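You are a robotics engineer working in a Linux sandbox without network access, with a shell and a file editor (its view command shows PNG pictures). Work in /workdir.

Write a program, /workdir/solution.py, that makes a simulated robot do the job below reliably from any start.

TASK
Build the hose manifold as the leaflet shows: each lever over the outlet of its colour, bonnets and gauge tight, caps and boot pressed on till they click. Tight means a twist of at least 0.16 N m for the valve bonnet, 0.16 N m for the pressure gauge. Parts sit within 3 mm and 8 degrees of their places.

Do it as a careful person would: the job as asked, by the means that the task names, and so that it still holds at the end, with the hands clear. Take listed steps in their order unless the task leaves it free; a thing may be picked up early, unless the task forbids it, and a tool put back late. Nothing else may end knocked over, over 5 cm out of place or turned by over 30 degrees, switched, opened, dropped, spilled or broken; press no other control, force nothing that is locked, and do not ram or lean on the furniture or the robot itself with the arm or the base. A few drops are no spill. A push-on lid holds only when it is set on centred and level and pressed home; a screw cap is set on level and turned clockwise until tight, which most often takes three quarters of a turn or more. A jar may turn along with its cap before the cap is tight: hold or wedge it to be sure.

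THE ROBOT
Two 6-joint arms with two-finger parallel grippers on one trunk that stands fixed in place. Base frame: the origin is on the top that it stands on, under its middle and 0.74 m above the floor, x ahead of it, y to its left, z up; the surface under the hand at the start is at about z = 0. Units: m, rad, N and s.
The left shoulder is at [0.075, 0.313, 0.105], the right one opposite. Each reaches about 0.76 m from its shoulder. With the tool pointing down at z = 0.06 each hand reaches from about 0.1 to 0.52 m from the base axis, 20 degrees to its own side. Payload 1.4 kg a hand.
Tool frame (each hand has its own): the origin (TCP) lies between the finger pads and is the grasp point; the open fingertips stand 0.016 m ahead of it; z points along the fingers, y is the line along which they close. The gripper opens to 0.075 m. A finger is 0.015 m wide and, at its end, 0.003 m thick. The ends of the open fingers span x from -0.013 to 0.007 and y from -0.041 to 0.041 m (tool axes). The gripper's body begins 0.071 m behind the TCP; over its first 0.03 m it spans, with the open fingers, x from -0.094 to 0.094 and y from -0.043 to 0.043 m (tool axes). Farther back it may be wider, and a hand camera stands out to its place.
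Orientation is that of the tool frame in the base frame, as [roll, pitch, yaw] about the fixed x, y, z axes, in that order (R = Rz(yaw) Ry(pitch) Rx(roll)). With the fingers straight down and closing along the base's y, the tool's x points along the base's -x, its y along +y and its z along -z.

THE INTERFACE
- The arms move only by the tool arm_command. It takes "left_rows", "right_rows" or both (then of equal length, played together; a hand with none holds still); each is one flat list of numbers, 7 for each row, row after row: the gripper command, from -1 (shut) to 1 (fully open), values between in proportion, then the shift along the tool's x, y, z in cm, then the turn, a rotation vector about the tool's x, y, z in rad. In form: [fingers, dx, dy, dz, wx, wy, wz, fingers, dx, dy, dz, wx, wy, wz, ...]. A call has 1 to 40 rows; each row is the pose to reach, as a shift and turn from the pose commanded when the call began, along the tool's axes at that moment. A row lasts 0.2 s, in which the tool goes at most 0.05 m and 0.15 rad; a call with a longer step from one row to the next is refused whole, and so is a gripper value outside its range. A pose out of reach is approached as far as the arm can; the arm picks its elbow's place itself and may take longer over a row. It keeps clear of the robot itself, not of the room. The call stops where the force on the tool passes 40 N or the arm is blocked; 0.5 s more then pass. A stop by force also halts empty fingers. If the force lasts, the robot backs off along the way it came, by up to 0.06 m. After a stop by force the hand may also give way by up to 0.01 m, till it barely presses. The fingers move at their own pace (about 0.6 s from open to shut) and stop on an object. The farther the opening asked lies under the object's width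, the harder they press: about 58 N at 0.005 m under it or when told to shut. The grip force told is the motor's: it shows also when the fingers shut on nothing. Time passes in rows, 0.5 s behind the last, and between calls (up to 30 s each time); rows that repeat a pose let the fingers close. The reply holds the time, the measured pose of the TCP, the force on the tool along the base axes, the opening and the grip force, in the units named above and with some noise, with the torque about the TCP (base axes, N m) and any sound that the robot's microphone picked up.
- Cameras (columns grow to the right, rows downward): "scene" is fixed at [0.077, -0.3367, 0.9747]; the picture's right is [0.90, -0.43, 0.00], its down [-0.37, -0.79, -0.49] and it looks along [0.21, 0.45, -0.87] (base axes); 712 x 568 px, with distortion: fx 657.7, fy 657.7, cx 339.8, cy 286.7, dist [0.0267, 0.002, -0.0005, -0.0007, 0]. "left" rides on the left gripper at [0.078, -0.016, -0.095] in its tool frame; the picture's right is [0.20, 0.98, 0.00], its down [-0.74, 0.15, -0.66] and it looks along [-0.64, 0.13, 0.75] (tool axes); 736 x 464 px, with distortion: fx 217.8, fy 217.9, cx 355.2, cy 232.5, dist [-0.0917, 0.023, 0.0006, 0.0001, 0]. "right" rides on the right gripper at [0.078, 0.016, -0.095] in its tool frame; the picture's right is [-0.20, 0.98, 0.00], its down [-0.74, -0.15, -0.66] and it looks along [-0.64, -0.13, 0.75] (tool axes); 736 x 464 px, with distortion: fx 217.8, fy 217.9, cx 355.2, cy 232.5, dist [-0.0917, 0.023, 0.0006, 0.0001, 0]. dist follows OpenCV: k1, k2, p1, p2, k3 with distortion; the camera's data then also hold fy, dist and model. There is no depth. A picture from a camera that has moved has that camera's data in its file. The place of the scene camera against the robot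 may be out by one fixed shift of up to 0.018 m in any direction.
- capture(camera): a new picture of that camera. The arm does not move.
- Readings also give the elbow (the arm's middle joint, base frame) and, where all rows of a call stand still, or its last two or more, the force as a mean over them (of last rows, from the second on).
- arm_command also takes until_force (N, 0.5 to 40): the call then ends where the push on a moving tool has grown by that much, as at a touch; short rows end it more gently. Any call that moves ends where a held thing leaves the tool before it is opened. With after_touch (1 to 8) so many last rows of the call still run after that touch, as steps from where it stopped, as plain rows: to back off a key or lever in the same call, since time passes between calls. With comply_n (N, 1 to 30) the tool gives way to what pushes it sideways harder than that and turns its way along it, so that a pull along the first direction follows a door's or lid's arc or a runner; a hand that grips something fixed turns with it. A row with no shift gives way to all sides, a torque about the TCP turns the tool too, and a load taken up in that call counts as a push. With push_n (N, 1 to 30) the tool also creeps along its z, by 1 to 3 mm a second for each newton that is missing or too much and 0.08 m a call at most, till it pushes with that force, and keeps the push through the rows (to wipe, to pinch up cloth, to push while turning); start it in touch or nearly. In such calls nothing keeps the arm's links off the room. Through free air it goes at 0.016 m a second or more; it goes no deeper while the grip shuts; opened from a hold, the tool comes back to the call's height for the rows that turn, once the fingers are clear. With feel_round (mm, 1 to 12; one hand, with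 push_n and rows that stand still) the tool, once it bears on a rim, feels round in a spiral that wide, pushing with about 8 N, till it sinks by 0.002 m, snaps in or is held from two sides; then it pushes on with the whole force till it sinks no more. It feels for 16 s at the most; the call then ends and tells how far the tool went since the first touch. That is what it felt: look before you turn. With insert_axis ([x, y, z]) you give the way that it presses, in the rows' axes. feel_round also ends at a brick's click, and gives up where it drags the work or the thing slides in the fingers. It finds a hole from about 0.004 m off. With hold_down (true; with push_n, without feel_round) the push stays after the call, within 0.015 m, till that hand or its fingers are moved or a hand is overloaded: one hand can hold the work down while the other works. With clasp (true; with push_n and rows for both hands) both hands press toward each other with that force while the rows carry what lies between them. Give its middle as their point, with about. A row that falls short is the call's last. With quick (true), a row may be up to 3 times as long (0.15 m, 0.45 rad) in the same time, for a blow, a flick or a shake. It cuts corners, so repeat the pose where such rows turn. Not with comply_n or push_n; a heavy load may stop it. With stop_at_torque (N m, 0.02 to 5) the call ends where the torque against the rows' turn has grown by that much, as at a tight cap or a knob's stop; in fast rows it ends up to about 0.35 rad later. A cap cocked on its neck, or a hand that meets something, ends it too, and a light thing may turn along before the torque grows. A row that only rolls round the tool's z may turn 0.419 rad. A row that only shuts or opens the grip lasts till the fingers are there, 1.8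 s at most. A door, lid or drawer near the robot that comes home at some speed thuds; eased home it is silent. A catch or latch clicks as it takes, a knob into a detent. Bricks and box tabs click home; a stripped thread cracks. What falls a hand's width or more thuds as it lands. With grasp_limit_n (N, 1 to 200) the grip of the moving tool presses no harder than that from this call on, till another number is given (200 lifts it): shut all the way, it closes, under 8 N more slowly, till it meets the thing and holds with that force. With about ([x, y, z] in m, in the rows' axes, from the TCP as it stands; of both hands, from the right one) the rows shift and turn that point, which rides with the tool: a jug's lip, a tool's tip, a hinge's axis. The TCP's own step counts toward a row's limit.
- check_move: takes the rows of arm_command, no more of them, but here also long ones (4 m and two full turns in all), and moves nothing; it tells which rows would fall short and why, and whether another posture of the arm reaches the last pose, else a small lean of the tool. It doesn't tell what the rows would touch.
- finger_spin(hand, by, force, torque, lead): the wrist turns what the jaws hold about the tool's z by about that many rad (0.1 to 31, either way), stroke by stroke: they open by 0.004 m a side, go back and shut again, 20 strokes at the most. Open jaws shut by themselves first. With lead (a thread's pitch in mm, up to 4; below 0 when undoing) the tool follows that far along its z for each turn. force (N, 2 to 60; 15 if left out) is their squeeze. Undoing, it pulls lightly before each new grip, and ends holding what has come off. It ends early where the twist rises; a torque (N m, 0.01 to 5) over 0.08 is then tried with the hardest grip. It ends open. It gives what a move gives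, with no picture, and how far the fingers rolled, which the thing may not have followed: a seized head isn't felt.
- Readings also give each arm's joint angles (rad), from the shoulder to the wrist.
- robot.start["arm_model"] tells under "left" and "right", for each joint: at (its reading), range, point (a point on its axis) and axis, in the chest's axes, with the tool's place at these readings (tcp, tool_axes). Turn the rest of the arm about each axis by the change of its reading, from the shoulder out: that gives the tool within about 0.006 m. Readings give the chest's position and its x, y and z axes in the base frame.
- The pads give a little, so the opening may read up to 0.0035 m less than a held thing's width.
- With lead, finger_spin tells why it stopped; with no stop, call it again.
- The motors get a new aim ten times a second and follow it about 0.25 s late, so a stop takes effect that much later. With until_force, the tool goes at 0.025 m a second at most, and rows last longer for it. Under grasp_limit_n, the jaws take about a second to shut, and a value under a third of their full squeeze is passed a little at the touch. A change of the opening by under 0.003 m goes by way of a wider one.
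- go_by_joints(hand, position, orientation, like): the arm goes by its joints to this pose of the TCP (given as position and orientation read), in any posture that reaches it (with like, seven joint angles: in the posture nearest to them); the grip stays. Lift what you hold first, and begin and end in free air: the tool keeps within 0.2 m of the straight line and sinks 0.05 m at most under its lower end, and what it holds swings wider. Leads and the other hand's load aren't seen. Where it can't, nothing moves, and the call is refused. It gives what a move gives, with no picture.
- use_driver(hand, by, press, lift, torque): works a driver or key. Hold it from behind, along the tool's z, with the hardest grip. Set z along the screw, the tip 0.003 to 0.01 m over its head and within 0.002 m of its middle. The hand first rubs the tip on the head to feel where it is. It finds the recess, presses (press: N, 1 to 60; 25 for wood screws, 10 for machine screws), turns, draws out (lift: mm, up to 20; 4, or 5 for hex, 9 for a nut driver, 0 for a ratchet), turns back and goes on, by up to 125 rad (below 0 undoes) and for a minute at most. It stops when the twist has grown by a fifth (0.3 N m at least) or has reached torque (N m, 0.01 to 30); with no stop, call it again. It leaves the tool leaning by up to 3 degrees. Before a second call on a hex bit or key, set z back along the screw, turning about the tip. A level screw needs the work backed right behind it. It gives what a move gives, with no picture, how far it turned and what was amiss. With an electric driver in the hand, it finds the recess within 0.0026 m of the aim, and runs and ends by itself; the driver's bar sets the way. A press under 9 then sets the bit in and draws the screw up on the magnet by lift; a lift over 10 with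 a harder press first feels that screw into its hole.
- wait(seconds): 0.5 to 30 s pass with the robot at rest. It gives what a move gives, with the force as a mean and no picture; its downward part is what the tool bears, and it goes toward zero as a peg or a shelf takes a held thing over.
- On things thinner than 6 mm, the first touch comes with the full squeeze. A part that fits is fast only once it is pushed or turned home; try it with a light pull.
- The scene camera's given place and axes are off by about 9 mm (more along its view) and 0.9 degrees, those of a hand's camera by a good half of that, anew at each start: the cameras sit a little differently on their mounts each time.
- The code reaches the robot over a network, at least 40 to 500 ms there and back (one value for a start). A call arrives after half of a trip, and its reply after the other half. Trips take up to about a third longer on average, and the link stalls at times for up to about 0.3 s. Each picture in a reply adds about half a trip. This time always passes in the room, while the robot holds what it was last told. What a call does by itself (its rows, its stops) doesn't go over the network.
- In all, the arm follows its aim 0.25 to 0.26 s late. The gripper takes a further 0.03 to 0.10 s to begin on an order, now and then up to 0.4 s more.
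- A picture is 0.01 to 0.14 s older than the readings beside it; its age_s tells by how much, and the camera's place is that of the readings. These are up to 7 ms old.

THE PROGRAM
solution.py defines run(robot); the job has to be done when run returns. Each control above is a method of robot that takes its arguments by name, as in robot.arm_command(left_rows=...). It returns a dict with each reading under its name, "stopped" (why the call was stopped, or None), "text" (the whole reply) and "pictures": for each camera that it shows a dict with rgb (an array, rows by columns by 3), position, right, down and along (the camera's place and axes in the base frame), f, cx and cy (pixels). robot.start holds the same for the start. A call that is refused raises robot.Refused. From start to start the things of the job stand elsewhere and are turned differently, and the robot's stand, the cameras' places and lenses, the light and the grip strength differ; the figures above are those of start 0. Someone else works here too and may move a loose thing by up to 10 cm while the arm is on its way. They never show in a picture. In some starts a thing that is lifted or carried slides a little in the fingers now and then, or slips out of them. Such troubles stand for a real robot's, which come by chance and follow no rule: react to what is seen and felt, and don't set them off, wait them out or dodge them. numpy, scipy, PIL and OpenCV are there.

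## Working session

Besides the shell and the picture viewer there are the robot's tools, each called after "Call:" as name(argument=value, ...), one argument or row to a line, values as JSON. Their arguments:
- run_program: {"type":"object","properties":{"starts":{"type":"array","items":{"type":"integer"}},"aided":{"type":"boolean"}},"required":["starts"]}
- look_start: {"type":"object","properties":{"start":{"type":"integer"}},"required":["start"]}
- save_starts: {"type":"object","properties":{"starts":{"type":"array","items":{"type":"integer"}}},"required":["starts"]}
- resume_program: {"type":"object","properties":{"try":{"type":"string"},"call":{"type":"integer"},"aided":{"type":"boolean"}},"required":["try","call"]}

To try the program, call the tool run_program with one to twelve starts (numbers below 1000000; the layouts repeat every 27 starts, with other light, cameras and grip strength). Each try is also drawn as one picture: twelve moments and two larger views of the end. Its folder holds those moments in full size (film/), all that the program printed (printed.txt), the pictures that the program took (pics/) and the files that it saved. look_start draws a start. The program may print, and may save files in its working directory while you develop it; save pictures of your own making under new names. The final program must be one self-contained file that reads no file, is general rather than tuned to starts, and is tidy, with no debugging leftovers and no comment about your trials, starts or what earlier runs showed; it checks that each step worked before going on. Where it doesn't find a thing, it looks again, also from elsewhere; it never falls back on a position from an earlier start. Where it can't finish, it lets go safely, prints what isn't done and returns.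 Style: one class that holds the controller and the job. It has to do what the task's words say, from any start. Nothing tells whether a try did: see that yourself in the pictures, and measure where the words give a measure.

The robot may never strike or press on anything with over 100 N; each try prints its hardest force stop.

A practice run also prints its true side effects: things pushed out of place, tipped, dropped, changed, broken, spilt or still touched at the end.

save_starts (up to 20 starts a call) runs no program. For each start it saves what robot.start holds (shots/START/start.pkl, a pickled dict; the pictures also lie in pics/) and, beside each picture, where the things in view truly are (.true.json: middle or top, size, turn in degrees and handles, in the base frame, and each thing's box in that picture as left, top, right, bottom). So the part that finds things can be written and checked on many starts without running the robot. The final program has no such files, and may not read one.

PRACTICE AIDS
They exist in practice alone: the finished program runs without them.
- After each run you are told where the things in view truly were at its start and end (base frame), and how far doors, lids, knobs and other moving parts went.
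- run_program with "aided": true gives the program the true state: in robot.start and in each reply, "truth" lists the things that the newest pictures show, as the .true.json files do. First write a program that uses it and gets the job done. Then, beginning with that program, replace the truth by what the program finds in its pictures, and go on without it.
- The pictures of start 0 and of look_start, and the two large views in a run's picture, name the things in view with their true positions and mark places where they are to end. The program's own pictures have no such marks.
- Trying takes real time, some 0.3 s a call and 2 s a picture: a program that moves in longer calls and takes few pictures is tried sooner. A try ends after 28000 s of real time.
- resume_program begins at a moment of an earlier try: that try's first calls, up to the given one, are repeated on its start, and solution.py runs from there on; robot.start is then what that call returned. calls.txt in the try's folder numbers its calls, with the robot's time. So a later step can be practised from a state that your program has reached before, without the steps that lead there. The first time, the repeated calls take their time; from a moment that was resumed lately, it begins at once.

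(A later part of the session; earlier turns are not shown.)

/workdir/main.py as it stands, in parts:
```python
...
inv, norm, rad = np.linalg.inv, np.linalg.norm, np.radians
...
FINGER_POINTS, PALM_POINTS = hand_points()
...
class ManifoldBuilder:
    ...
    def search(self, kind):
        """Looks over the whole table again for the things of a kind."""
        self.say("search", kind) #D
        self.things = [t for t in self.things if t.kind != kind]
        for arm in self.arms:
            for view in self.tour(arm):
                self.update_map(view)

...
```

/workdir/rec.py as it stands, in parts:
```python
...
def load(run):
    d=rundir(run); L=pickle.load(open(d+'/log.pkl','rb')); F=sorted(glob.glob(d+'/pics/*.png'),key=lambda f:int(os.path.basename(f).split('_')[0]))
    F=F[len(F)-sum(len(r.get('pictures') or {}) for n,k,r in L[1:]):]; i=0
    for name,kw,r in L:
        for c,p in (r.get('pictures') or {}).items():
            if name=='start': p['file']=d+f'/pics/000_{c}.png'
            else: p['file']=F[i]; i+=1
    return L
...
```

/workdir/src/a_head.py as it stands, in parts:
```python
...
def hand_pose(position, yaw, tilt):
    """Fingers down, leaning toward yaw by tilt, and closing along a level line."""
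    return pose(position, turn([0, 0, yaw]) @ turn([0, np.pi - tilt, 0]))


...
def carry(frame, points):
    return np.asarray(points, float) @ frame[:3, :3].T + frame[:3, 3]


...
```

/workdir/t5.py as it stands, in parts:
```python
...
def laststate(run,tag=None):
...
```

```bash
cd /workdir && python - <<'EOF'
import pickle,collections,re
from t5 import *
R=pickle.load(open('runs/032_start15/checks.pkl','rb'))
C=collections.Counter(re.sub(r'[\d.]+','#',r[-1]['text'])[:330] for r in R)
for t,n in C.most_common(5): print(n,t)
b=laststate('31.1','survey'); a=b.left
def gap(r,z,yaw,tilt):
    h=hand_pose(np.array([r,0,z]),rad(yaw),rad(tilt)); f=FINGER_POINTS+[0,0.026,0]; P=carry(h,np.vstack([f,f*[1,-1,1],PALM_POINTS]))
    return norm(P[:,:2],axis=1).min()*1000
for key in sorted({x[:2] for x in R}):
    print(key,' '.join(f"{x[2]}/{x[3]}:{gap(*x[:4]):.0f}"+('+' if 'short' not in x[-1]['text'] or 'none' in x[-1]['text'][:40] else '-') for x in R if x[:2]==key))
EOF
```

```text
54 every row is in reach
14 left hand would fall short: row #, # (row #: joint # at its end (# is at the shoulder); short by # m and # rad; another posture of the arm reaches the last pose)
11 left hand would fall short: row # (row #: joint # at its end (# is at the shoulder); short by # m and # rad; another posture of the arm reaches the last pose)
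8 left hand would fall short: row #, #, # (row #: the arm would meet the robot's body; short by # m and # rad; no clear posture reaches the last pose from here; it does with the tool turned by [#, #, #] rad about the base axes)
8 left hand would fall short: row #, #, # (row #: the arm would meet the robot's body; short by # m and # rad; no clear posture reaches the last pose from here; it does with the tool turned by [-#, #, #] rad about the base axes)
(0.09, 0.003) 0/-20:30- 0/-8:6- 0/4:1- 0/16:0- 0/28:5- 30/-20:18+ 30/-8:4+ 30/4:6- 30/16:5- 30/28:2- 60/-20:34- 60/-8:34- 60/4:34- 60/16:34- 60/28:29- 90/-20:39- 90/-8:35- 90/4:34- 90/16:37- 110/-20:31- 110/-8:34- 110/4:36-
(0.09, 0.062) 0/-20:30- 0/-8:6- 0/4:1- 0/16:0- 0/28:5- 30/-20:18- 30/-8:4- 30/4:6- 30/16:5- 30/28:2- 60/-20:34- 60/-8:34- 60/4:34- 60/16:34- 60/28:29- 90/-20:39- 90/-8:35- 90/4:34- 90/16:37- 110/-20:31- 110/-8:34- 110/4:36-
(0.11, 0.003) 0/-20:50- 0/-8:26- 0/4:3- 0/16:3- 0/28:0- 30/-20:37+ 30/-8:17+ 30/4:12+ 30/16:12- 30/28:11- 60/-20:51+ 60/-8:52- 60/4:52- 60/16:52- 60/28:49- 90/-20:57- 90/-8:55- 90/4:54- 90/16:56- 110/-20:50- 110/-8:54- 110/4:55- 110/16:59-
(0.11, 0.062) 0/-20:50- 0/-8:26+ 0/4:3- 0/16:3- 0/28:0- 30/-20:37- 30/-8:17- 30/4:12+ 30/16:12+ 30/28:11- 60/-20:51- 60/-8:52- 60/4:52- 60/16:52- 60/28:49- 90/-20:57- 90/-8:55- 90/4:54- 90/16:56- 110/-20:50- 110/-8:54- 110/4:55- 110/16:59-
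(0.13, 0.003) 0/-20:70+ 0/-8:46- 0/4:23- 0/16:3- 0/28:1- 30/-20:57+ 30/-8:37+ 30/4:24+ 30/16:21+ 30/28:21+ 60/-20:69+ 60/-8:69+ 60/4:69+ 60/16:69- 60/28:69- 90/-20:76+ 90/-8:74- 90/4:74- 90/16:76- 90/28:78- 110/-20:70- 110/-8:73- 110/4:75- 110/16:78-
(0.13, 0.062) 0/-20:70- 0/-8:46+ 0/4:23- 0/16:3- 0/28:1- 30/-20:57- 30/-8:37- 30/4:24+ 30/16:21+ 30/28:21+ 60/-20:69- 60/-8:69- 60/4:69+ 60/16:69+ 60/28:69- 90/-20:76- 90/-8:74- 90/4:74- 90/16:76- 90/28:78- 110/-20:70- 110/-8:73- 110/4:75- 110/16:78-
(0.16, 0.003) 0/-20:100+ 0/-8:76+ 0/4:53- 0/16:33- 0/28:18- 30/-20:87+ 30/-8:67+ 30/4:52+ 30/16:43+ 30/28:39+ 60/-20:97+ 60/-8:95+ 60/4:95+ 60/16:95+ 60/28:95+ 90/-20:106+ 90/-8:104+ 90/4:104+ 90/16:105+ 90/28:107+ 110/-20:100+ 110/-8:102+ 110/4:105+ 110/16:107+
(0.16, 0.062) 0/-20:100- 0/-8:76+ 0/4:53+ 0/16:33- 0/28:18- 30/-20:87- 30/-8:67- 30/4:52+ 30/16:43+ 30/28:39+ 60/-20:97- 60/-8:95- 60/4:95+ 60/16:95+ 60/28:95+ 90/-20:106- 90/-8:104- 90/4:104- 90/16:105- 90/28:107- 110/-20:100- 110/-8:102- 110/4:105- 110/16:107-
```

```bash
cd /workdir && python - <<'EOF'
import pickle,collections,re
R=pickle.load(open('runs/032_start15/checks.pkl','rb'))
print([k for k in R[0][-1] ])
def code(n,t):
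    if 'every row' in t: return '+'
    rows=[int(x) for x in re.search(r'short: row ([\d, ]+)',t)[1].replace(',',' ').split()]
    return ('B' if 'body' in t else 'J' if 'joint' in t else '?')+('' if n in rows else 'ok')
for key in sorted({x[:2] for x in R}):
    print(key,' '.join(f"{x[2]}/{x[3]}:"+code(x[5],x[6]['text']) for x in R if x[:2]==key))
for x in R:
    if x[:4] in((0.11,0.003,0,4),(0.11,0.003,60,16),(0.16,0.003,0,16),(0.13,0.003,90,4),(0.09,0.003,30,-8)): print(x[:5],x[5],x[6]['text'])
EOF
python - <<'EOF'
import cv2,numpy as np,glob
F=sorted(glob.glob('/workdir/runs/031_start1/film/*')); print(F)
EOF
```

```text
['stopped', 'text', 'left hand would fall short', 'truth', 'pictures']
(0.09, 0.003) 0/-20:B 0/-8:B 0/4:B 0/16:B 0/28:B 30/-20:+ 30/-8:+ 30/4:B 30/16:B 30/28:B 60/-20:B 60/-8:B 60/4:B 60/16:B 60/28:B 90/-20:B 90/-8:B 90/4:B 90/16:B 110/-20:B 110/-8:B 110/4:B
(0.09, 0.062) 0/-20:J 0/-8:J 0/4:B 0/16:B 0/28:B 30/-20:Jok 30/-8:Jok 30/4:J 30/16:B 30/28:J 60/-20:J 60/-8:J 60/4:J 60/16:J 60/28:J 90/-20:J 90/-8:J 90/4:J 90/16:J 110/-20:J 110/-8:J 110/4:J
(0.11, 0.003) 0/-20:B 0/-8:B 0/4:B 0/16:B 0/28:B 30/-20:+ 30/-8:+ 30/4:+ 30/16:B 30/28:B 60/-20:+ 60/-8:B 60/4:B 60/16:B 60/28:B 90/-20:B 90/-8:B 90/4:B 90/16:B 110/-20:B 110/-8:B 110/4:B 110/16:J
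(0.11, 0.062) 0/-20:Jok 0/-8:+ 0/4:B 0/16:B 0/28:B 30/-20:Jok 30/-8:Jok 30/4:+ 30/16:+ 30/28:B 60/-20:Jok 60/-8:Jok 60/4:B 60/16:B 60/28:J 90/-20:J 90/-8:J 90/4:J 90/16:J 110/-20:J 110/-8:J 110/4:J 110/16:J
(0.13, 0.003) 0/-20:+ 0/-8:B 0/4:B 0/16:B 0/28:B 30/-20:+ 30/-8:+ 30/4:+ 30/16:+ 30/28:+ 60/-20:+ 60/-8:+ 60/4:+ 60/16:B 60/28:B 90/-20:+ 90/-8:B 90/4:B 90/16:B 90/28:B 110/-20:B 110/-8:B 110/4:B 110/16:B
(0.13, 0.062) 0/-20:Jok 0/-8:+ 0/4:B 0/16:B 0/28:B 30/-20:Jok 30/-8:Jok 30/4:+ 30/16:+ 30/28:+ 60/-20:Jok 60/-8:Jok 60/4:+ 60/16:+ 60/28:B 90/-20:Jok 90/-8:Jok 90/4:Jok 90/16:Jok 90/28:Jok 110/-20:J 110/-8:J 110/4:Jok 110/16:Jok
(0.16, 0.003) 0/-20:+ 0/-8:+ 0/4:B 0/16:B 0/28:B 30/-20:+ 30/-8:+ 30/4:+ 30/16:+ 30/28:+ 60/-20:+ 60/-8:+ 60/4:+ 60/16:+ 60/28:+ 90/-20:+ 90/-8:+ 90/4:+ 90/16:+ 90/28:+ 110/-20:+ 110/-8:+ 110/4:+ 110/16:+
(0.16, 0.062) 0/-20:Jok 0/-8:+ 0/4:+ 0/16:B 0/28:B 30/-20:Jok 30/-8:Jok 30/4:+ 30/16:+ 30/28:+ 60/-20:Jok 60/-8:Jok 60/4:+ 60/16:+ 60/28:+ 90/-20:Jok 90/-8:Jok 90/4:Jok 90/16:Jok 90/28:Jok 110/-20:Jok 110/-8:Jok 110/4:Jok 110/16:Jok
(0.09, 0.003, 30, -8, array([-0.22261764, -0.34354504,  2.57294298,  1.04558616,  1.52956434,
        0.29822866])) 6 every row is in reach
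(0.11, 0.003, 0, 4, array([-1.79947296e-04, -5.01198087e-01,  2.61356714e+00,  9.59385863e-01,
        1.57081866e+00, -1.77464531e-04])) 4 left hand would fall short: row 2, 3, 4 (row 2: the arm would meet the robot's body; short by 0.021 m and 0.017 rad; no clear posture reaches the last pose from here; it does with the tool turned by [0.367, 0.367, 0.017] rad about the base axes)
(0.11, 0.003, 60, 16, array([ 0.08160343, -0.71156779,  2.68838456,  1.04265017,  1.82262973,
        1.11330916])) 6 left hand would fall short: row 4, 5, 6 (row 4: the arm would meet the robot's body; short by 0.018 m and 0.105 rad; no clear posture reaches the last pose from here; it does with the tool turned by [-0.506, -0.122, -0.105] rad about the base axes)
(0.13, 0.003, 90, 4, array([-0.22052572, -0.51168402,  2.617763  ,  1.02013964,  1.63895842,
        1.34974375])) 8 left hand would fall short: row 7, 8 (row 7: the arm would meet the robot's body; short by 0.008 m and 0.0 rad; no clear posture reaches the last pose from here; it does with the tool turned by [-0.262, 0.0, 0.0] rad about the base axes)
(0.16, 0.003, 0, 16, array([-1.63787283e-04, -5.22616457e-01,  2.62631178e+00,  7.58619647e-01,
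        1.57077743e+00, -1.53872980e-04])) 4 left hand would fall short: row 2, 3, 4 (row 2: the arm would meet the robot's body; short by 0.015 m and 0.017 rad; no clear posture reaches the last pose from here; it does with the tool turned by [-0.349, 0.367, -0.105] rad about the base axes)
['/workdir/runs/031_start1/film/00_0s.png', '/workdir/runs/031_start1/film/01_86s.png', '/workdir/runs/031_start1/film/02_233s.png', '/workdir/runs/031_start1/film/03_460s.png', '/workdir/runs/031_start1/film/04_921s.png', '/workdir/runs/031_start1/film/05_1266s.png', '/workdir/runs/031_start1/film/06_1561s.png', '/workdir/runs/031_start1/film/07_2134s.png', '/workdir/runs/031_start1/film/08_2917s.png', '/workdir/runs/031_start1/film/09_3596s.png', '/workdir/runs/031_start1/film/10_4197s.png', '/workdir/runs/031_start1/film/11_4895s.png']
```

View /workdir/runs/032_start15/film.png

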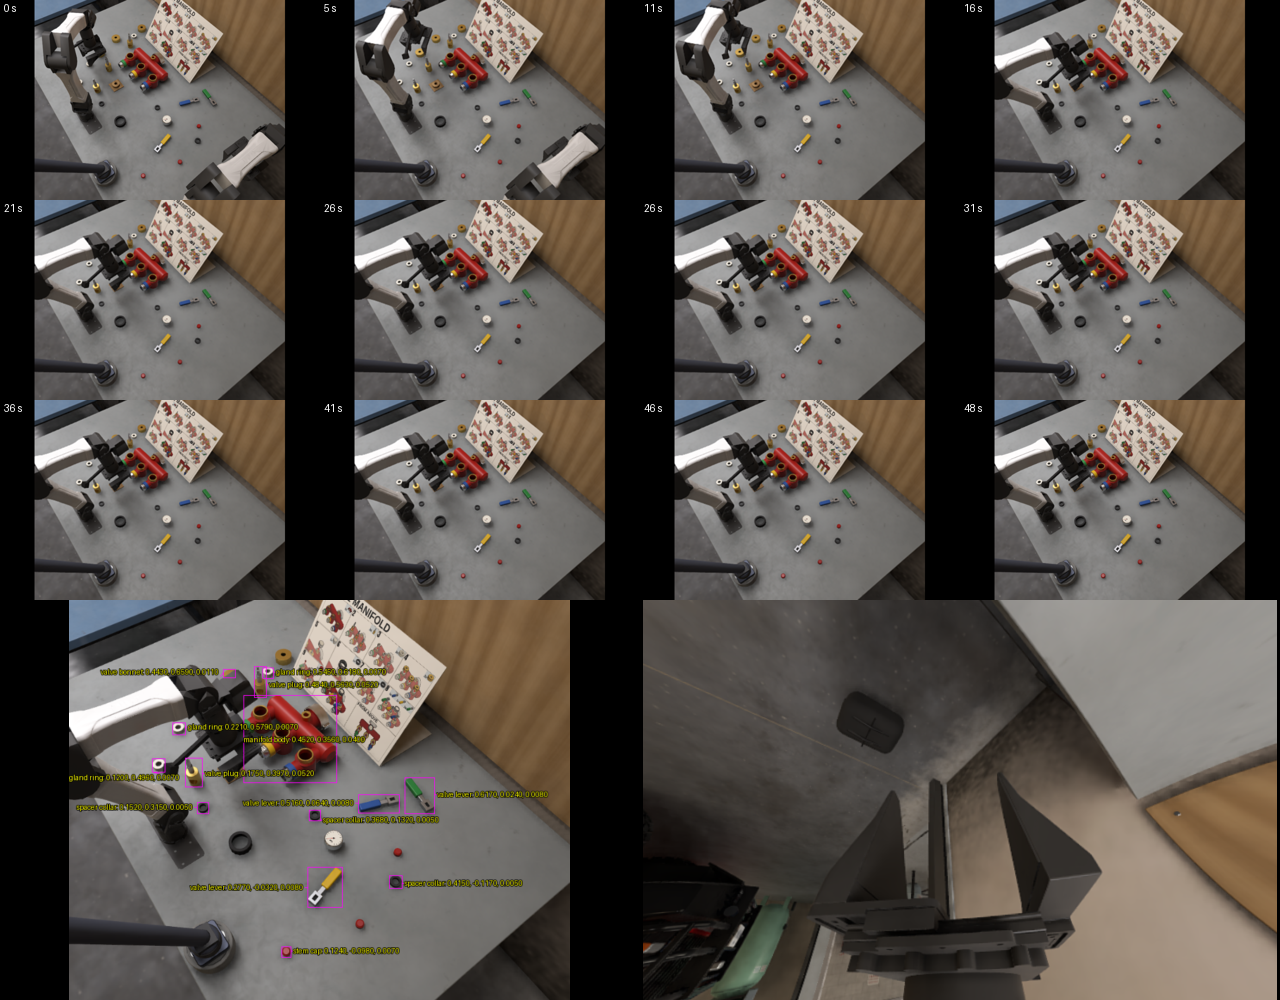

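```bash
cd /workdir; ls; wc -l src/*.py; cat mk.sh; cat src/a_head.py
```

```text
__pycache__
c6.pkl
dev.py
ed.py
kin.py
lag.py
lay.py
main.py
mk.sh
mont.py
off.py
old
ortho.py
pics
pk.py
rec.py
runs
seg.sh
sh.py
shots
shp.py
solution.py
src
start0
t1.py
t2.py
t3.py
t4.py
t5.py
t6.py
tm.py
tz.py
v
vis0.py
  117 src/a_head.py
  305 src/b_shapes.py
  270 src/c_motion.py
  217 src/d_see.py
  572 src/e_job.py
 1481 total
cd /workdir; cat src/[a-z]_*.py > main.py
"""Builds the hose manifold with two soft arms and their hand cameras."""
import re
from itertools import combinations, permutations, product
from types import SimpleNamespace as Record

import cv2
import numpy as np
from scipy.spatial.transform import Rotation

inv, norm, rad = np.linalg.inv, np.linalg.norm, np.radians
MM = 0.001


def turn(vector):
    return cv2.Rodrigues(np.asarray(vector, float))[0]


def turn_of(matrix):
    return Rotation.from_matrix(matrix).as_rotvec()


def pose(position=(0, 0, 0), axes=np.eye(3)):
    result = np.eye(4)
    result[:3, :3], result[:3, 3] = axes, position
    return result


def nudge(six):
    return pose(six[:3], turn(six[3:6]))


def upright(position, yaw=0.0):
    return pose(position, turn([0, 0, yaw]))


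def hand_pose(position, yaw, tilt):
    """Fingers down, leaning toward yaw by tilt, and closing along a level line."""
    return pose(position, turn([0, 0, yaw]) @ turn([0, np.pi - tilt, 0]))


def moved(frame, shift):
    return pose(frame[:3, 3] + shift, frame[:3, :3])


def carry(frame, points):
    return np.asarray(points, float) @ frame[:3, :3].T + frame[:3, 3]


def unit(vectors):
    return vectors / np.maximum(norm(vectors, axis=-1, keepdims=True), 1e-12)


def wrap(angle, period=2 * np.pi):
    return (angle + period / 2) % period - period / 2


def bearing(vector):
    return np.arctan2(vector[1], vector[0])


def polar(angle, length=1.0):
    return length * np.array([np.cos(angle), np.sin(angle), 0.0])


def without(items, item):
    return [other for other in items if other is not item]


UP = np.array([0.0, 0.0, 1.0])
TIP = pose((-0.002, 0, 0.016))  # the middle of the fingertips, in the tool frame
JOINTS = [0, 1, 3, 4, 5, 6]
STIFFNESS = np.array([80, 80, 80, 10, 10, 10.0])
FRICTION = np.array([8, 7.5, 19, 11, 11, 13]) * 1e-3  # rad by which a joint trails its command
LOAD_FRICTION = np.array([0, 1.4, 0, 0, 0, 0]) * 1e-3  # and by how much more for each N m that it bears
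ELBOW_STRAIGHT = 0.24
ERROR_SIZES = np.repeat([0.05, 0.005, 0.01, 0.003], [6, 3, 3, 6])  # joint offsets, camera shift and turn, sag per N m
# Corners of a finger in mm from the middle of the fingertips; y counts outward from its pad.
FINGER = np.array([(9, 0, 0), (-7, 0, 0), (9, 3, 0), (-7, 3, 0), (0, 30, -56), (9, 0, -81), (0, 20, -81),
                   (-92, 0, -81), (-92, 10, -81)])
OPEN_TIPS = np.array([(9.3, -38.9, 0), (9.3, 38.9, 0)]) * MM
RN, TW = 0.1, 3.0
WIDEST = 0.075
TRAVEL_HEIGHT = 0.145  # above everything on the table
SWING_REACH = 0.44  # short of the leaflet
PITCH = 0.0926  # from valve to valve
PORT = np.array([0.084, 0, 0])  # from the middle valve


def part(width, grip, mass, home, edges, turns=0, clicks=False):
    return Record(width=width * MM, grip=grip * MM, mass=mass, home=home * MM, edges=np.array(edges) * MM,
                  turns=turns, clicks=clicks)


# Width across the grip; height of the fingertips over the part's foot (0: they feel for the table); mass;
# height of its foot when it is home; heights at which its foot must pass an edge on the way there.
PARTS = {
    "plug": part(14, 62, 0.3, 16, [72]),
    "ring": part(32, 0, 0.02, 64, [111, 90]),
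    "bonnet": part(51, 10, 0.28, 62.5, [93, 72], turns=3),
    "gauge": part(43, 23, 0.1, 70.5, [79.4], turns=4),
    "boot": part(54, 9, 0.02, 90.5, [106], clicks=True),
    "collar": part(27, 0, 0.01, 84, [111, 90]),
    "cap": part(19, 0, 0.0, 111.5, [120], clicks=True),
    **{colour + " lever": part(22.2, 0, 0.07, 93, [120, 111]) for colour in ("green", "yellow", "blue")},
}
# Where to try a part that meets an edge: mm ahead and to the left.
SEARCH = [(0, 0), (0, 0), (1, 0), (-1, 0), (2, 0), (-2, 0), (0.5, 0.8), (0.5, -0.8), (-1, 0.8), (-1, -0.8), (3, 0), (-3, 0)]
# Places to look from: heading, reach, height, tilt, roll (degrees and m).
LOOKOUTS = {
    "right": [(30, 0.3, 0.16, 10, 0), (45, 0.42, 0.165, 17, 0), (60, 0.22, 0.145, 2, 0), (40, 0.3, 0.15, 6, 75),
              (20, 0.36, 0.24, 28, 0), (12, 0.43, 0.16, 17, 0), (5, 0.3, 0.15, 6, 75), (25, 0.33, 0.145, 6, -70),
              (-12, 0.36, 0.15, 12, 0), (0, 0.18, 0.14, 2, 0)],
    "left": [(-45, 0.22, 0.145, 2, 0), (-35, 0.3, 0.15, 6, 75), (-30, 0.42, 0.165, 17, 0), (-15, 0.3, 0.15, 6, -75),
             (-8, 0.33, 0.24, 28, 0), (2, 0.42, 0.165, 17, 0), (15, 0.3, 0.15, 6, 75), (15, 0.18, 0.14, 2, 0),
             (35, 0.44, 0.16, 20, 0), (45, 0.3, 0.15, 6, -75), (45, 0.33, 0.24, 28, 0), (65, 0.42, 0.165, 17, 0),
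             (75, 0.2, 0.145, 2, 0)],
}
```

```bash
cd /workdir; cat src/b_shapes.py
```

```text
# ------------------------------------------------------------------ shapes (lengths in mm)

PLAIN, RED, BRASS, GREEN, BLUE, BLACK, WHITE, STEEL = range(8)
ALONG_X, ALONG_Y = turn([0, np.pi / 2, 0]), turn([-np.pi / 2, 0, 0])


def solid(half, low, high, colour, hole=None, at=(0, 0, 0), axes=np.eye(3), edges="TBStb"):
    """A cylinder (half is a radius) or a block (half is a pair). Its edges are those at the Top, Bottom
    and Sides, and at the top and bottom of its hole."""
    return Record(round=np.isscalar(half), half=np.array(half) * MM, low=low * MM, high=high * MM, colour=colour,
                  hole=None if hole is None else np.array(hole) * MM, frame=pose(np.array(at) * MM, axes), edges=edges)


def placed(solids, frame):
    return [Record(**{**vars(s), "frame": frame @ s.frame}) for s in solids]


def lever_shape(colour):
    return [solid((13.3, 11.1), 0, 14.8, STEEL, (6.6, 4.3), edges="TBSt"),
            solid((10, 5.3), 3, 11.3, STEEL, at=(23.3, 0, 0), edges="T"),
            solid((27.3, 9.3), 2, 13, colour, at=(60.3, 0, 0), edges="TB")]


SHAPES = {
    "plug": [solid(16, 0, 47.6, BRASS), solid(7, 47.6, 74, STEEL), solid((5.65, 3.8), 74, 95, STEEL),
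             solid(3.25, 95, 104, STEEL)],
    "ring": [solid(16, 0, 14, WHITE, 7.5)],
    "bonnet": [solid(25.3, 0, 21.4, BRASS, 7.5, edges="TBSt")],
    "gauge": [solid(21.7, 17, 37, STEEL, edges="BS"), solid(19.7, 36, 37.3, WHITE, edges="T"), solid(6, 0, 17, BRASS)],
    "boot": [solid(27, 0, 19.8, BLACK, 19.6, edges="TBSt")],
    "collar": [solid(13.5, 0, 9, BLACK, 7.7)],
    "green lever": lever_shape(GREEN), "yellow lever": lever_shape(BRASS), "blue lever": lever_shape(BLUE),
    "cap": [solid(9.5, 0, 9.5, RED), solid(6.5, 9.5, 13, RED, edges="")],
    "stand": [solid((30, 30), 0, 5, BRASS, edges="T"), solid(20, 5, 19, BRASS, 7.4, edges="TBSt")],
    "seat": [solid(20.4, 61, 72, BRASS, 16.6, edges="TSt"), solid(26, 5, 58, RED, 17, edges="")],
    "port": [solid(13, 76, 79.4, BRASS, 6.4, edges="Tt"), solid(24, 5, 60, RED, edges="")],
}
# The plug with a round head, while it isn't known which way its flats lie.
ANY_PLUG = [*SHAPES["plug"][:2], solid(6, 74, 95, STEEL, edges=""), SHAPES["plug"][3]]
BODY = [solid((33, 126), 0, 60, RED, at=(62, 0, 0)), solid((30, 44), 0, 82, STEEL, at=(106, 0, 0)),
        *(solid((53, 26), 0, 58, RED, at=(-22, side * PITCH / MM, 0)) for side in (1, 0, -1))]
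ROBOT = [solid(55, 0, 1000, BLACK), *(solid((60, 100), 0, 12, BLACK, at=(60, y, 0)) for y in (300, -300)),
         *(solid(50, 0, 140, BLACK, at=(60, y, 0)) for y in (300, -300))]


def leaning(angle, foot):
    """The pose of a round thing that has tipped over the edge of its foot."""
    return pose((0, 0, foot * MM * np.sin(rad(angle))), turn([0, rad(angle), 0]))


ALL_ROUND = rad(np.arange(0, 360, 12))
STANDING = [(np.eye(4), [0.0])]
RESTS = {"gauge": STANDING + [(leaning(47, 6), ALL_ROUND)], "plug": STANDING + [(leaning(90, 16), ALL_ROUND)],
         "stand": [(np.eye(4), ALL_ROUND[:8])]}


def shape_of(kind):
    return ANY_PLUG if kind == "plug" else SHAPES[kind]


def main_solid(kind):
    return next(s for s in SHAPES[kind] if s.colour != STEEL)


def middle_of(kind):
    main = main_solid(kind)
    return main.frame[:3, 3] + UP * (main.high if main.colour == WHITE else (main.low + main.high) / 2)


def top_of(solids):
    return max(s.high + s.frame[2, 3] for s in solids)


def clearance(solids, points):
    """How far each point stays off the solids, which count as reaching down to the table."""
    least = np.full(len(points), 1.0)
    for s in solids:
        local = (points - s.frame[:3, 3]) @ s.frame[:3, :3]
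        beside = norm(local[:, :2], axis=1) - s.half if s.round else (abs(local[:, :2]) - s.half).max(1)
        below = s.low - local[:, 2] if s.frame[2, 2] < 0.95 else -1
        least = np.minimum(least, np.maximum(np.maximum(beside, below), local[:, 2] - s.high))
    return least


def hand_points():
    """Points all over one finger, and over the gripper's body and camera."""
    lines = np.vstack([np.linspace(*ends, 12) for ends in combinations(FINGER, 2)])
    finger = lines[np.unique(np.round(lines / 8), axis=0, return_index=True)[1]]
    body = list(product(range(-92, 97, 17), range(-44, 45, 22), [-87]))
    camera = unit(np.array(list(product((-1, 0, 1), repeat=3)), float)) * [20, 36, 20] + [80, 0, -111]
    return finger * MM, np.vstack([body, camera]) * MM


FINGER_POINTS, PALM_POINTS = hand_points()


def chord(is_round, half, start, direction):
    """Where rays enter and leave an endless cylinder or square tube."""
    start, direction = start[:2], np.where(abs(direction[:, :2]) < 1e-9, 1e-9, direction[:, :2])
    if is_round:
        a, b = (direction ** 2).sum(1), direction @ start
        root = np.sqrt(np.maximum(b * b - a * (start @ start - half * half), 0))
        return (-b - root) / a, (-b + root) / a
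    one, other = (-half - start) / direction, (half - start) / direction
    return np.minimum(one, other).max(1), np.maximum(one, other).min(1)


def cast(solids, eye, rays):
    """How far each ray goes, in lengths of itself, and the colour that it meets."""
    reach, colour = np.full(len(rays), np.inf), np.full(len(rays), -1)
    for s in solids:
        start, direction = (eye - s.frame[:3, 3]) @ s.frame[:3, :3], rays @ s.frame[:3, :3]
        slope = np.where(abs(direction[:, 2]) < 1e-9, 1e-9, direction[:, 2])
        one, other = (s.low + 1e-4 - start[2]) / slope, (s.high - 1e-4 - start[2]) / slope
        enter, leave = chord(s.round, s.half - 1e-4, start, direction)
        enter, leave = np.maximum(enter, np.minimum(one, other)), np.minimum(leave, np.maximum(one, other))
        inside = np.zeros(len(rays), bool)
        if s.hole is not None:
            hole_in, hole_out = chord(s.round, s.hole + 1e-4, start, direction)
            inside = (hole_in < enter) & (enter < hole_out)
            enter = np.where(inside, hole_out, enter)
        hit = (enter < leave) & (enter > 0) & (enter < reach)
        reach[hit], colour[hit] = enter[hit], np.where(inside, STEEL, s.colour)[hit]
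    return reach, colour


def edges_of(solids, eye, step):
    """Points on the edges and outlines of solids, and the direction of the edge at each."""
    all_points, all_directions = [], []
    for s in solids:
        seen_from, points, directions, lines = carry(inv(s.frame), eye), [], [], []
        for half, z, name in ((s.half, s.high, "T"), (s.half, s.low, "B"), (s.hole, s.high, "t"), (s.hole, s.low, "b")):
            if half is None or name not in s.edges:
                continue
            if s.round:
                angles = np.linspace(0, 2 * np.pi, max(12, int(2 * np.pi * half / step)), endpoint=False)
                points.append(np.c_[half * np.cos(angles), half * np.sin(angles), z + 0 * angles])
                directions.append(np.c_[-np.sin(angles), np.cos(angles), 0 * angles])
            else:
                corners = [(*(half * sign), z) for sign in ((1, 1), (-1, 1), (-1, -1), (1, -1))]
                lines += [(corners[i - 1], corners[i]) for i in range(4)]
        if "S" in s.edges:
            feet = [] if s.round else [s.half * (i, j) for i in (1, -1) for j in (1, -1)]
            if s.round and norm(seen_from[:2]) > 1.05 * s.half:
                spread = np.arccos(s.half / norm(seen_from[:2]))
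                feet = [polar(bearing(seen_from) + side * spread, s.half)[:2] for side in (1, -1)]
            lines += [((*foot, s.low), (*foot, s.high)) for foot in feet]
        for first, last in np.array(lines):
            count = max(2, int(norm(last - first) / step))
            points.append(first + (last - first) * (np.arange(count)[:, None] + 0.5) / count)
            directions.append(np.tile(unit(last - first), (count, 1)))
        if points:
            all_points.append(carry(s.frame, np.vstack(points)))
            all_directions.append(np.vstack(directions) @ s.frame[:3, :3].T)
    return np.vstack(all_points), np.vstack(all_directions)


# ------------------------------------------------------------------ pictures


def camera_pose(picture):
    axes = np.transpose([picture["right"], picture["down"], picture["along"]])
    return pose(picture["position"], Rotation.from_matrix(axes).as_matrix())


def read_pose(reply, hand):
    return pose(reply[hand + "_position"], Rotation.from_euler("xyz", reply[hand + "_orientation"]).as_matrix()) @ TIP


def to_pixels(view, points):
    """Where points, given in the camera's frame, show in the picture."""
    depth = np.maximum(points[..., 2], 1e-3)
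    x, y = points[..., 0] / depth, points[..., 1] / depth
    k1, k2, p1, p2, k3 = view.distortion
    r = x * x + y * y
    gain = 1 + r * (k1 + r * (k2 + r * k3))
    return np.stack([x * gain + 2 * p1 * x * y + p2 * (r + 2 * x * x),
                     y * gain + p1 * (r + 2 * y * y) + 2 * p2 * x * y], -1) * view.focal + view.centre


def project(view, points):
    return to_pixels(view, carry(inv(view.pose), points))


def rays_of(view, pixels):
    """The directions, in the base frame, in which pixels look."""
    seen = np.clip((np.reshape(pixels, (-1, 2)) - view.centre) / view.focal, -1.8, 1.8)
    flat = np.c_[seen, np.ones(len(seen))]
    for _ in range(8):
        flat[:, :2] += 0.7 * (seen - (to_pixels(view, flat) - view.centre) / view.focal)
    return unit(flat @ view.pose[:3, :3].T)


def on_level(view, pixels, height):
    rays, eye = rays_of(view, pixels), view.pose[:3, 3]
    return eye + rays * ((height - eye[2]) / np.minimum(rays[:, 2], -1e-3))[:, None]


def value_at(image, pixels):
    height, width = image.shape[:2]
    return image[np.clip(np.round(pixels[..., 1]), 0, height - 1).astype(int),
                 np.clip(np.round(pixels[..., 0]), 0, width - 1).astype(int)]


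def colours_of(image, grey):
    """Names the colour of each pixel; grey is the colour of the table."""
    hue, saturation, value = cv2.split(cv2.cvtColor((image * (grey.mean() / grey)).astype(np.float32), cv2.COLOR_RGB2HSV))
    light = image.mean(2)
    small = cv2.resize(light.astype(np.uint8), None, fx=0.25, fy=0.25, interpolation=cv2.INTER_AREA)
    around = cv2.resize(cv2.medianBlur(small, 27), light.shape[::-1]).astype(np.float32)
    colours = np.zeros(light.shape, np.uint8)
    colours[(light > np.minimum(1.1 * around + 3, (around + 255) / 2)) & (saturation < 0.25)] = WHITE
    colours[light < 0.6 * around] = BLACK
    strong = (saturation > 0.3) & (saturation * value > 16)
    for colour, low, high in ((BRASS, 21, 66), (GREEN, 85, 175), (BLUE, 195, 250)):
        colours[strong & (hue > low) & (hue < high)] = colour
    colours[strong & (saturation > 0.42) & ((hue < 21) | (hue > 340))] = RED
    return colours


def outline(view, solids, frame, blockers=()):
    """The visible edges of solids at frame: their points (in that frame), pixels and normals in the picture."""
    eye = carry(inv(frame), view.pose[:3, 3])
    points, directions = edges_of(solids, eye, norm(eye - solids[0].frame[:3, 3] - UP * solids[0].high) / 150)
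    to_camera = inv(view.pose) @ frame
    pixels = to_pixels(view, carry(to_camera, points))
    along = unit(to_pixels(view, carry(to_camera, points + 1e-4 * directions)) - pixels)
    shows = value_at(view.open, pixels) & (carry(to_camera, points)[:, 2] > 0.02)
    shows &= cast([*solids, *placed(blockers, inv(frame))], eye, points - eye)[0] > 0.999
    return points[shows], pixels[shows], along[shows][:, ::-1] * [1, -1]


def nearest_edges(view, pixels, normals, window):
    """How far along each normal the picture has an edge, and how distinct that edge is (0 to 1)."""
    steps = np.arange(-window - 1.5, window + 1.51, 0.5)
    where = (pixels[:, None] + normals[:, None] * steps[:, None]).astype(np.float32)
    profile = cv2.remap(view.image, where[..., 0], where[..., 1], cv2.INTER_LINEAR, borderMode=cv2.BORDER_REPLICATE)
    slope, steps = norm(profile[:, 2:] - profile[:, :-2], axis=2), steps[1:-1]
    peaks = (slope[:, 1:-1] >= slope[:, :-2]) & (slope[:, 1:-1] > slope[:, 2:])
    best = (peaks * np.sqrt(slope[:, 1:-1]) * np.exp(-0.5 * (steps[1:-1] / window) ** 2)).argmax(1) + 1
    before, peak, after = (slope[np.arange(len(pixels)), best + i] for i in (-1, 0, 1))
    offset = steps[best] + np.clip(0.25 * (before - after) / np.minimum(before - 2 * peak + after, -1e-6), -0.5, 0.5)
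    return offset, peaks.any(1) * np.clip((peak - 3) / 12, 0, 1)


def best_shift(view, pixels, normals, window):
    """The shift in the picture that lays most of an outline onto edges."""
    steps = np.arange(-window, window + 1)
    shifts = np.stack(np.meshgrid(steps, steps), -1).reshape(-1, 2)
    where = pixels[:, None] + shifts
    right, down = ((value_at(view.image, where + e) - value_at(view.image, where - e)) / 2 for e in np.eye(2))
    across = norm(right * normals[:, None, :1] + down * normals[:, None, 1:], axis=2)
    along = norm(right * normals[:, None, 1:] - down * normals[:, None, :1], axis=2)
    scores = np.clip((across - along) / (across + 6), 0, 1).mean(0)
    return shifts[(scores * (1 - 0.15 * (norm(shifts, axis=1) / window) ** 2)).argmax()]


def fit(view, solids, frame, spread, search=0, blockers=(), pivot=(0, 0, 0), axes=np.eye(3)):
    """Lays solids onto the edges in a picture, starting from frame.

    spread tells how far the frame may be off: shifts along axes, and turns about the base's axes at pivot.
    Returns the new frame and the share of the outline that lies on edges."""
    spread, state, anchor = np.array(spread, float) + 1e-7, np.zeros(6), carry(frame, pivot)

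    def frame_at(six):
        return pose(anchor + axes @ six[:3], turn(six[3:])) @ pose(-anchor) @ frame

    for window in ((0,) if search else ()) + (3, 2, 1.5, 1.5):
        points, pixels, normals = outline(view, solids, frame_at(state), blockers)
        if len(points) < 12:
            return frame, 0.0
        if window:
            offsets, weights = nearest_edges(view, pixels, normals, window)
        else:
            offsets, weights = normals @ best_shift(view, pixels, normals, search), np.ones(len(points))
        jacobian = np.transpose([((project(view, carry(frame_at(state + 1e-5 * e), points)) - pixels) * normals).sum(1)
                                 for e in np.eye(6)]) / 1e-5
        weights = weights * min(1, 80 / len(points))
        step = np.zeros(6)
        for scale in (window + 1, window / 2 + 0.1, window / 3 + 0.1):
            robust = weights / (1 + ((offsets - jacobian @ step) / scale) ** 2)
            step = np.linalg.solve(jacobian.T @ (jacobian * robust[:, None]) + np.diag(spread ** -2),
                                   jacobian.T @ (offsets * robust) - state / spread ** 2)
        state = state + step
    on_edges = (abs(offsets - jacobian @ step) < 0.8) * weights / min(1, 80 / len(points))
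    return frame_at(state), on_edges.mean()


def colour_match(view, solids, frame, blockers=()):
    """How well the colours in the picture are those of solids at frame (0 to 1), and the share that is in view."""
    solids = placed(solids, frame)
    corners = project(view, edges_of(solids, view.pose[:3, 3], 0.008)[0])
    low, high = corners.min(0), corners.max(0)
    low, high = low - 0.12 * (high - low) - 2, high + 0.12 * (high - low) + 2
    pixels = np.stack(np.meshgrid(*np.linspace(low, high, 28).T), -1).reshape(-1, 2)
    rays, eye = rays_of(view, pixels), view.pose[:3, 3]
    reach, expected = cast(solids, eye, rays)
    shows = value_at(view.open, pixels) & (cast(blockers, eye, rays)[0] >= reach)
    seen, colours = value_at(view.colours, pixels), list(dict.fromkeys(s.colour for s in solids if s.colour != STEEL))
    inside, outside = [shows & (expected == colour) for colour in colours], shows & (expected < 0)
    if inside[0].sum() < 10 or outside.sum() < 10:
        return 0.0, 0.0
    right = min((seen[where] == colour).mean() for where, colour in zip(inside, colours) if where.sum() >= inside[0].sum())
    return right - (seen[outside] == colours[0]).mean(), shows[expected >= 0].mean()
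```

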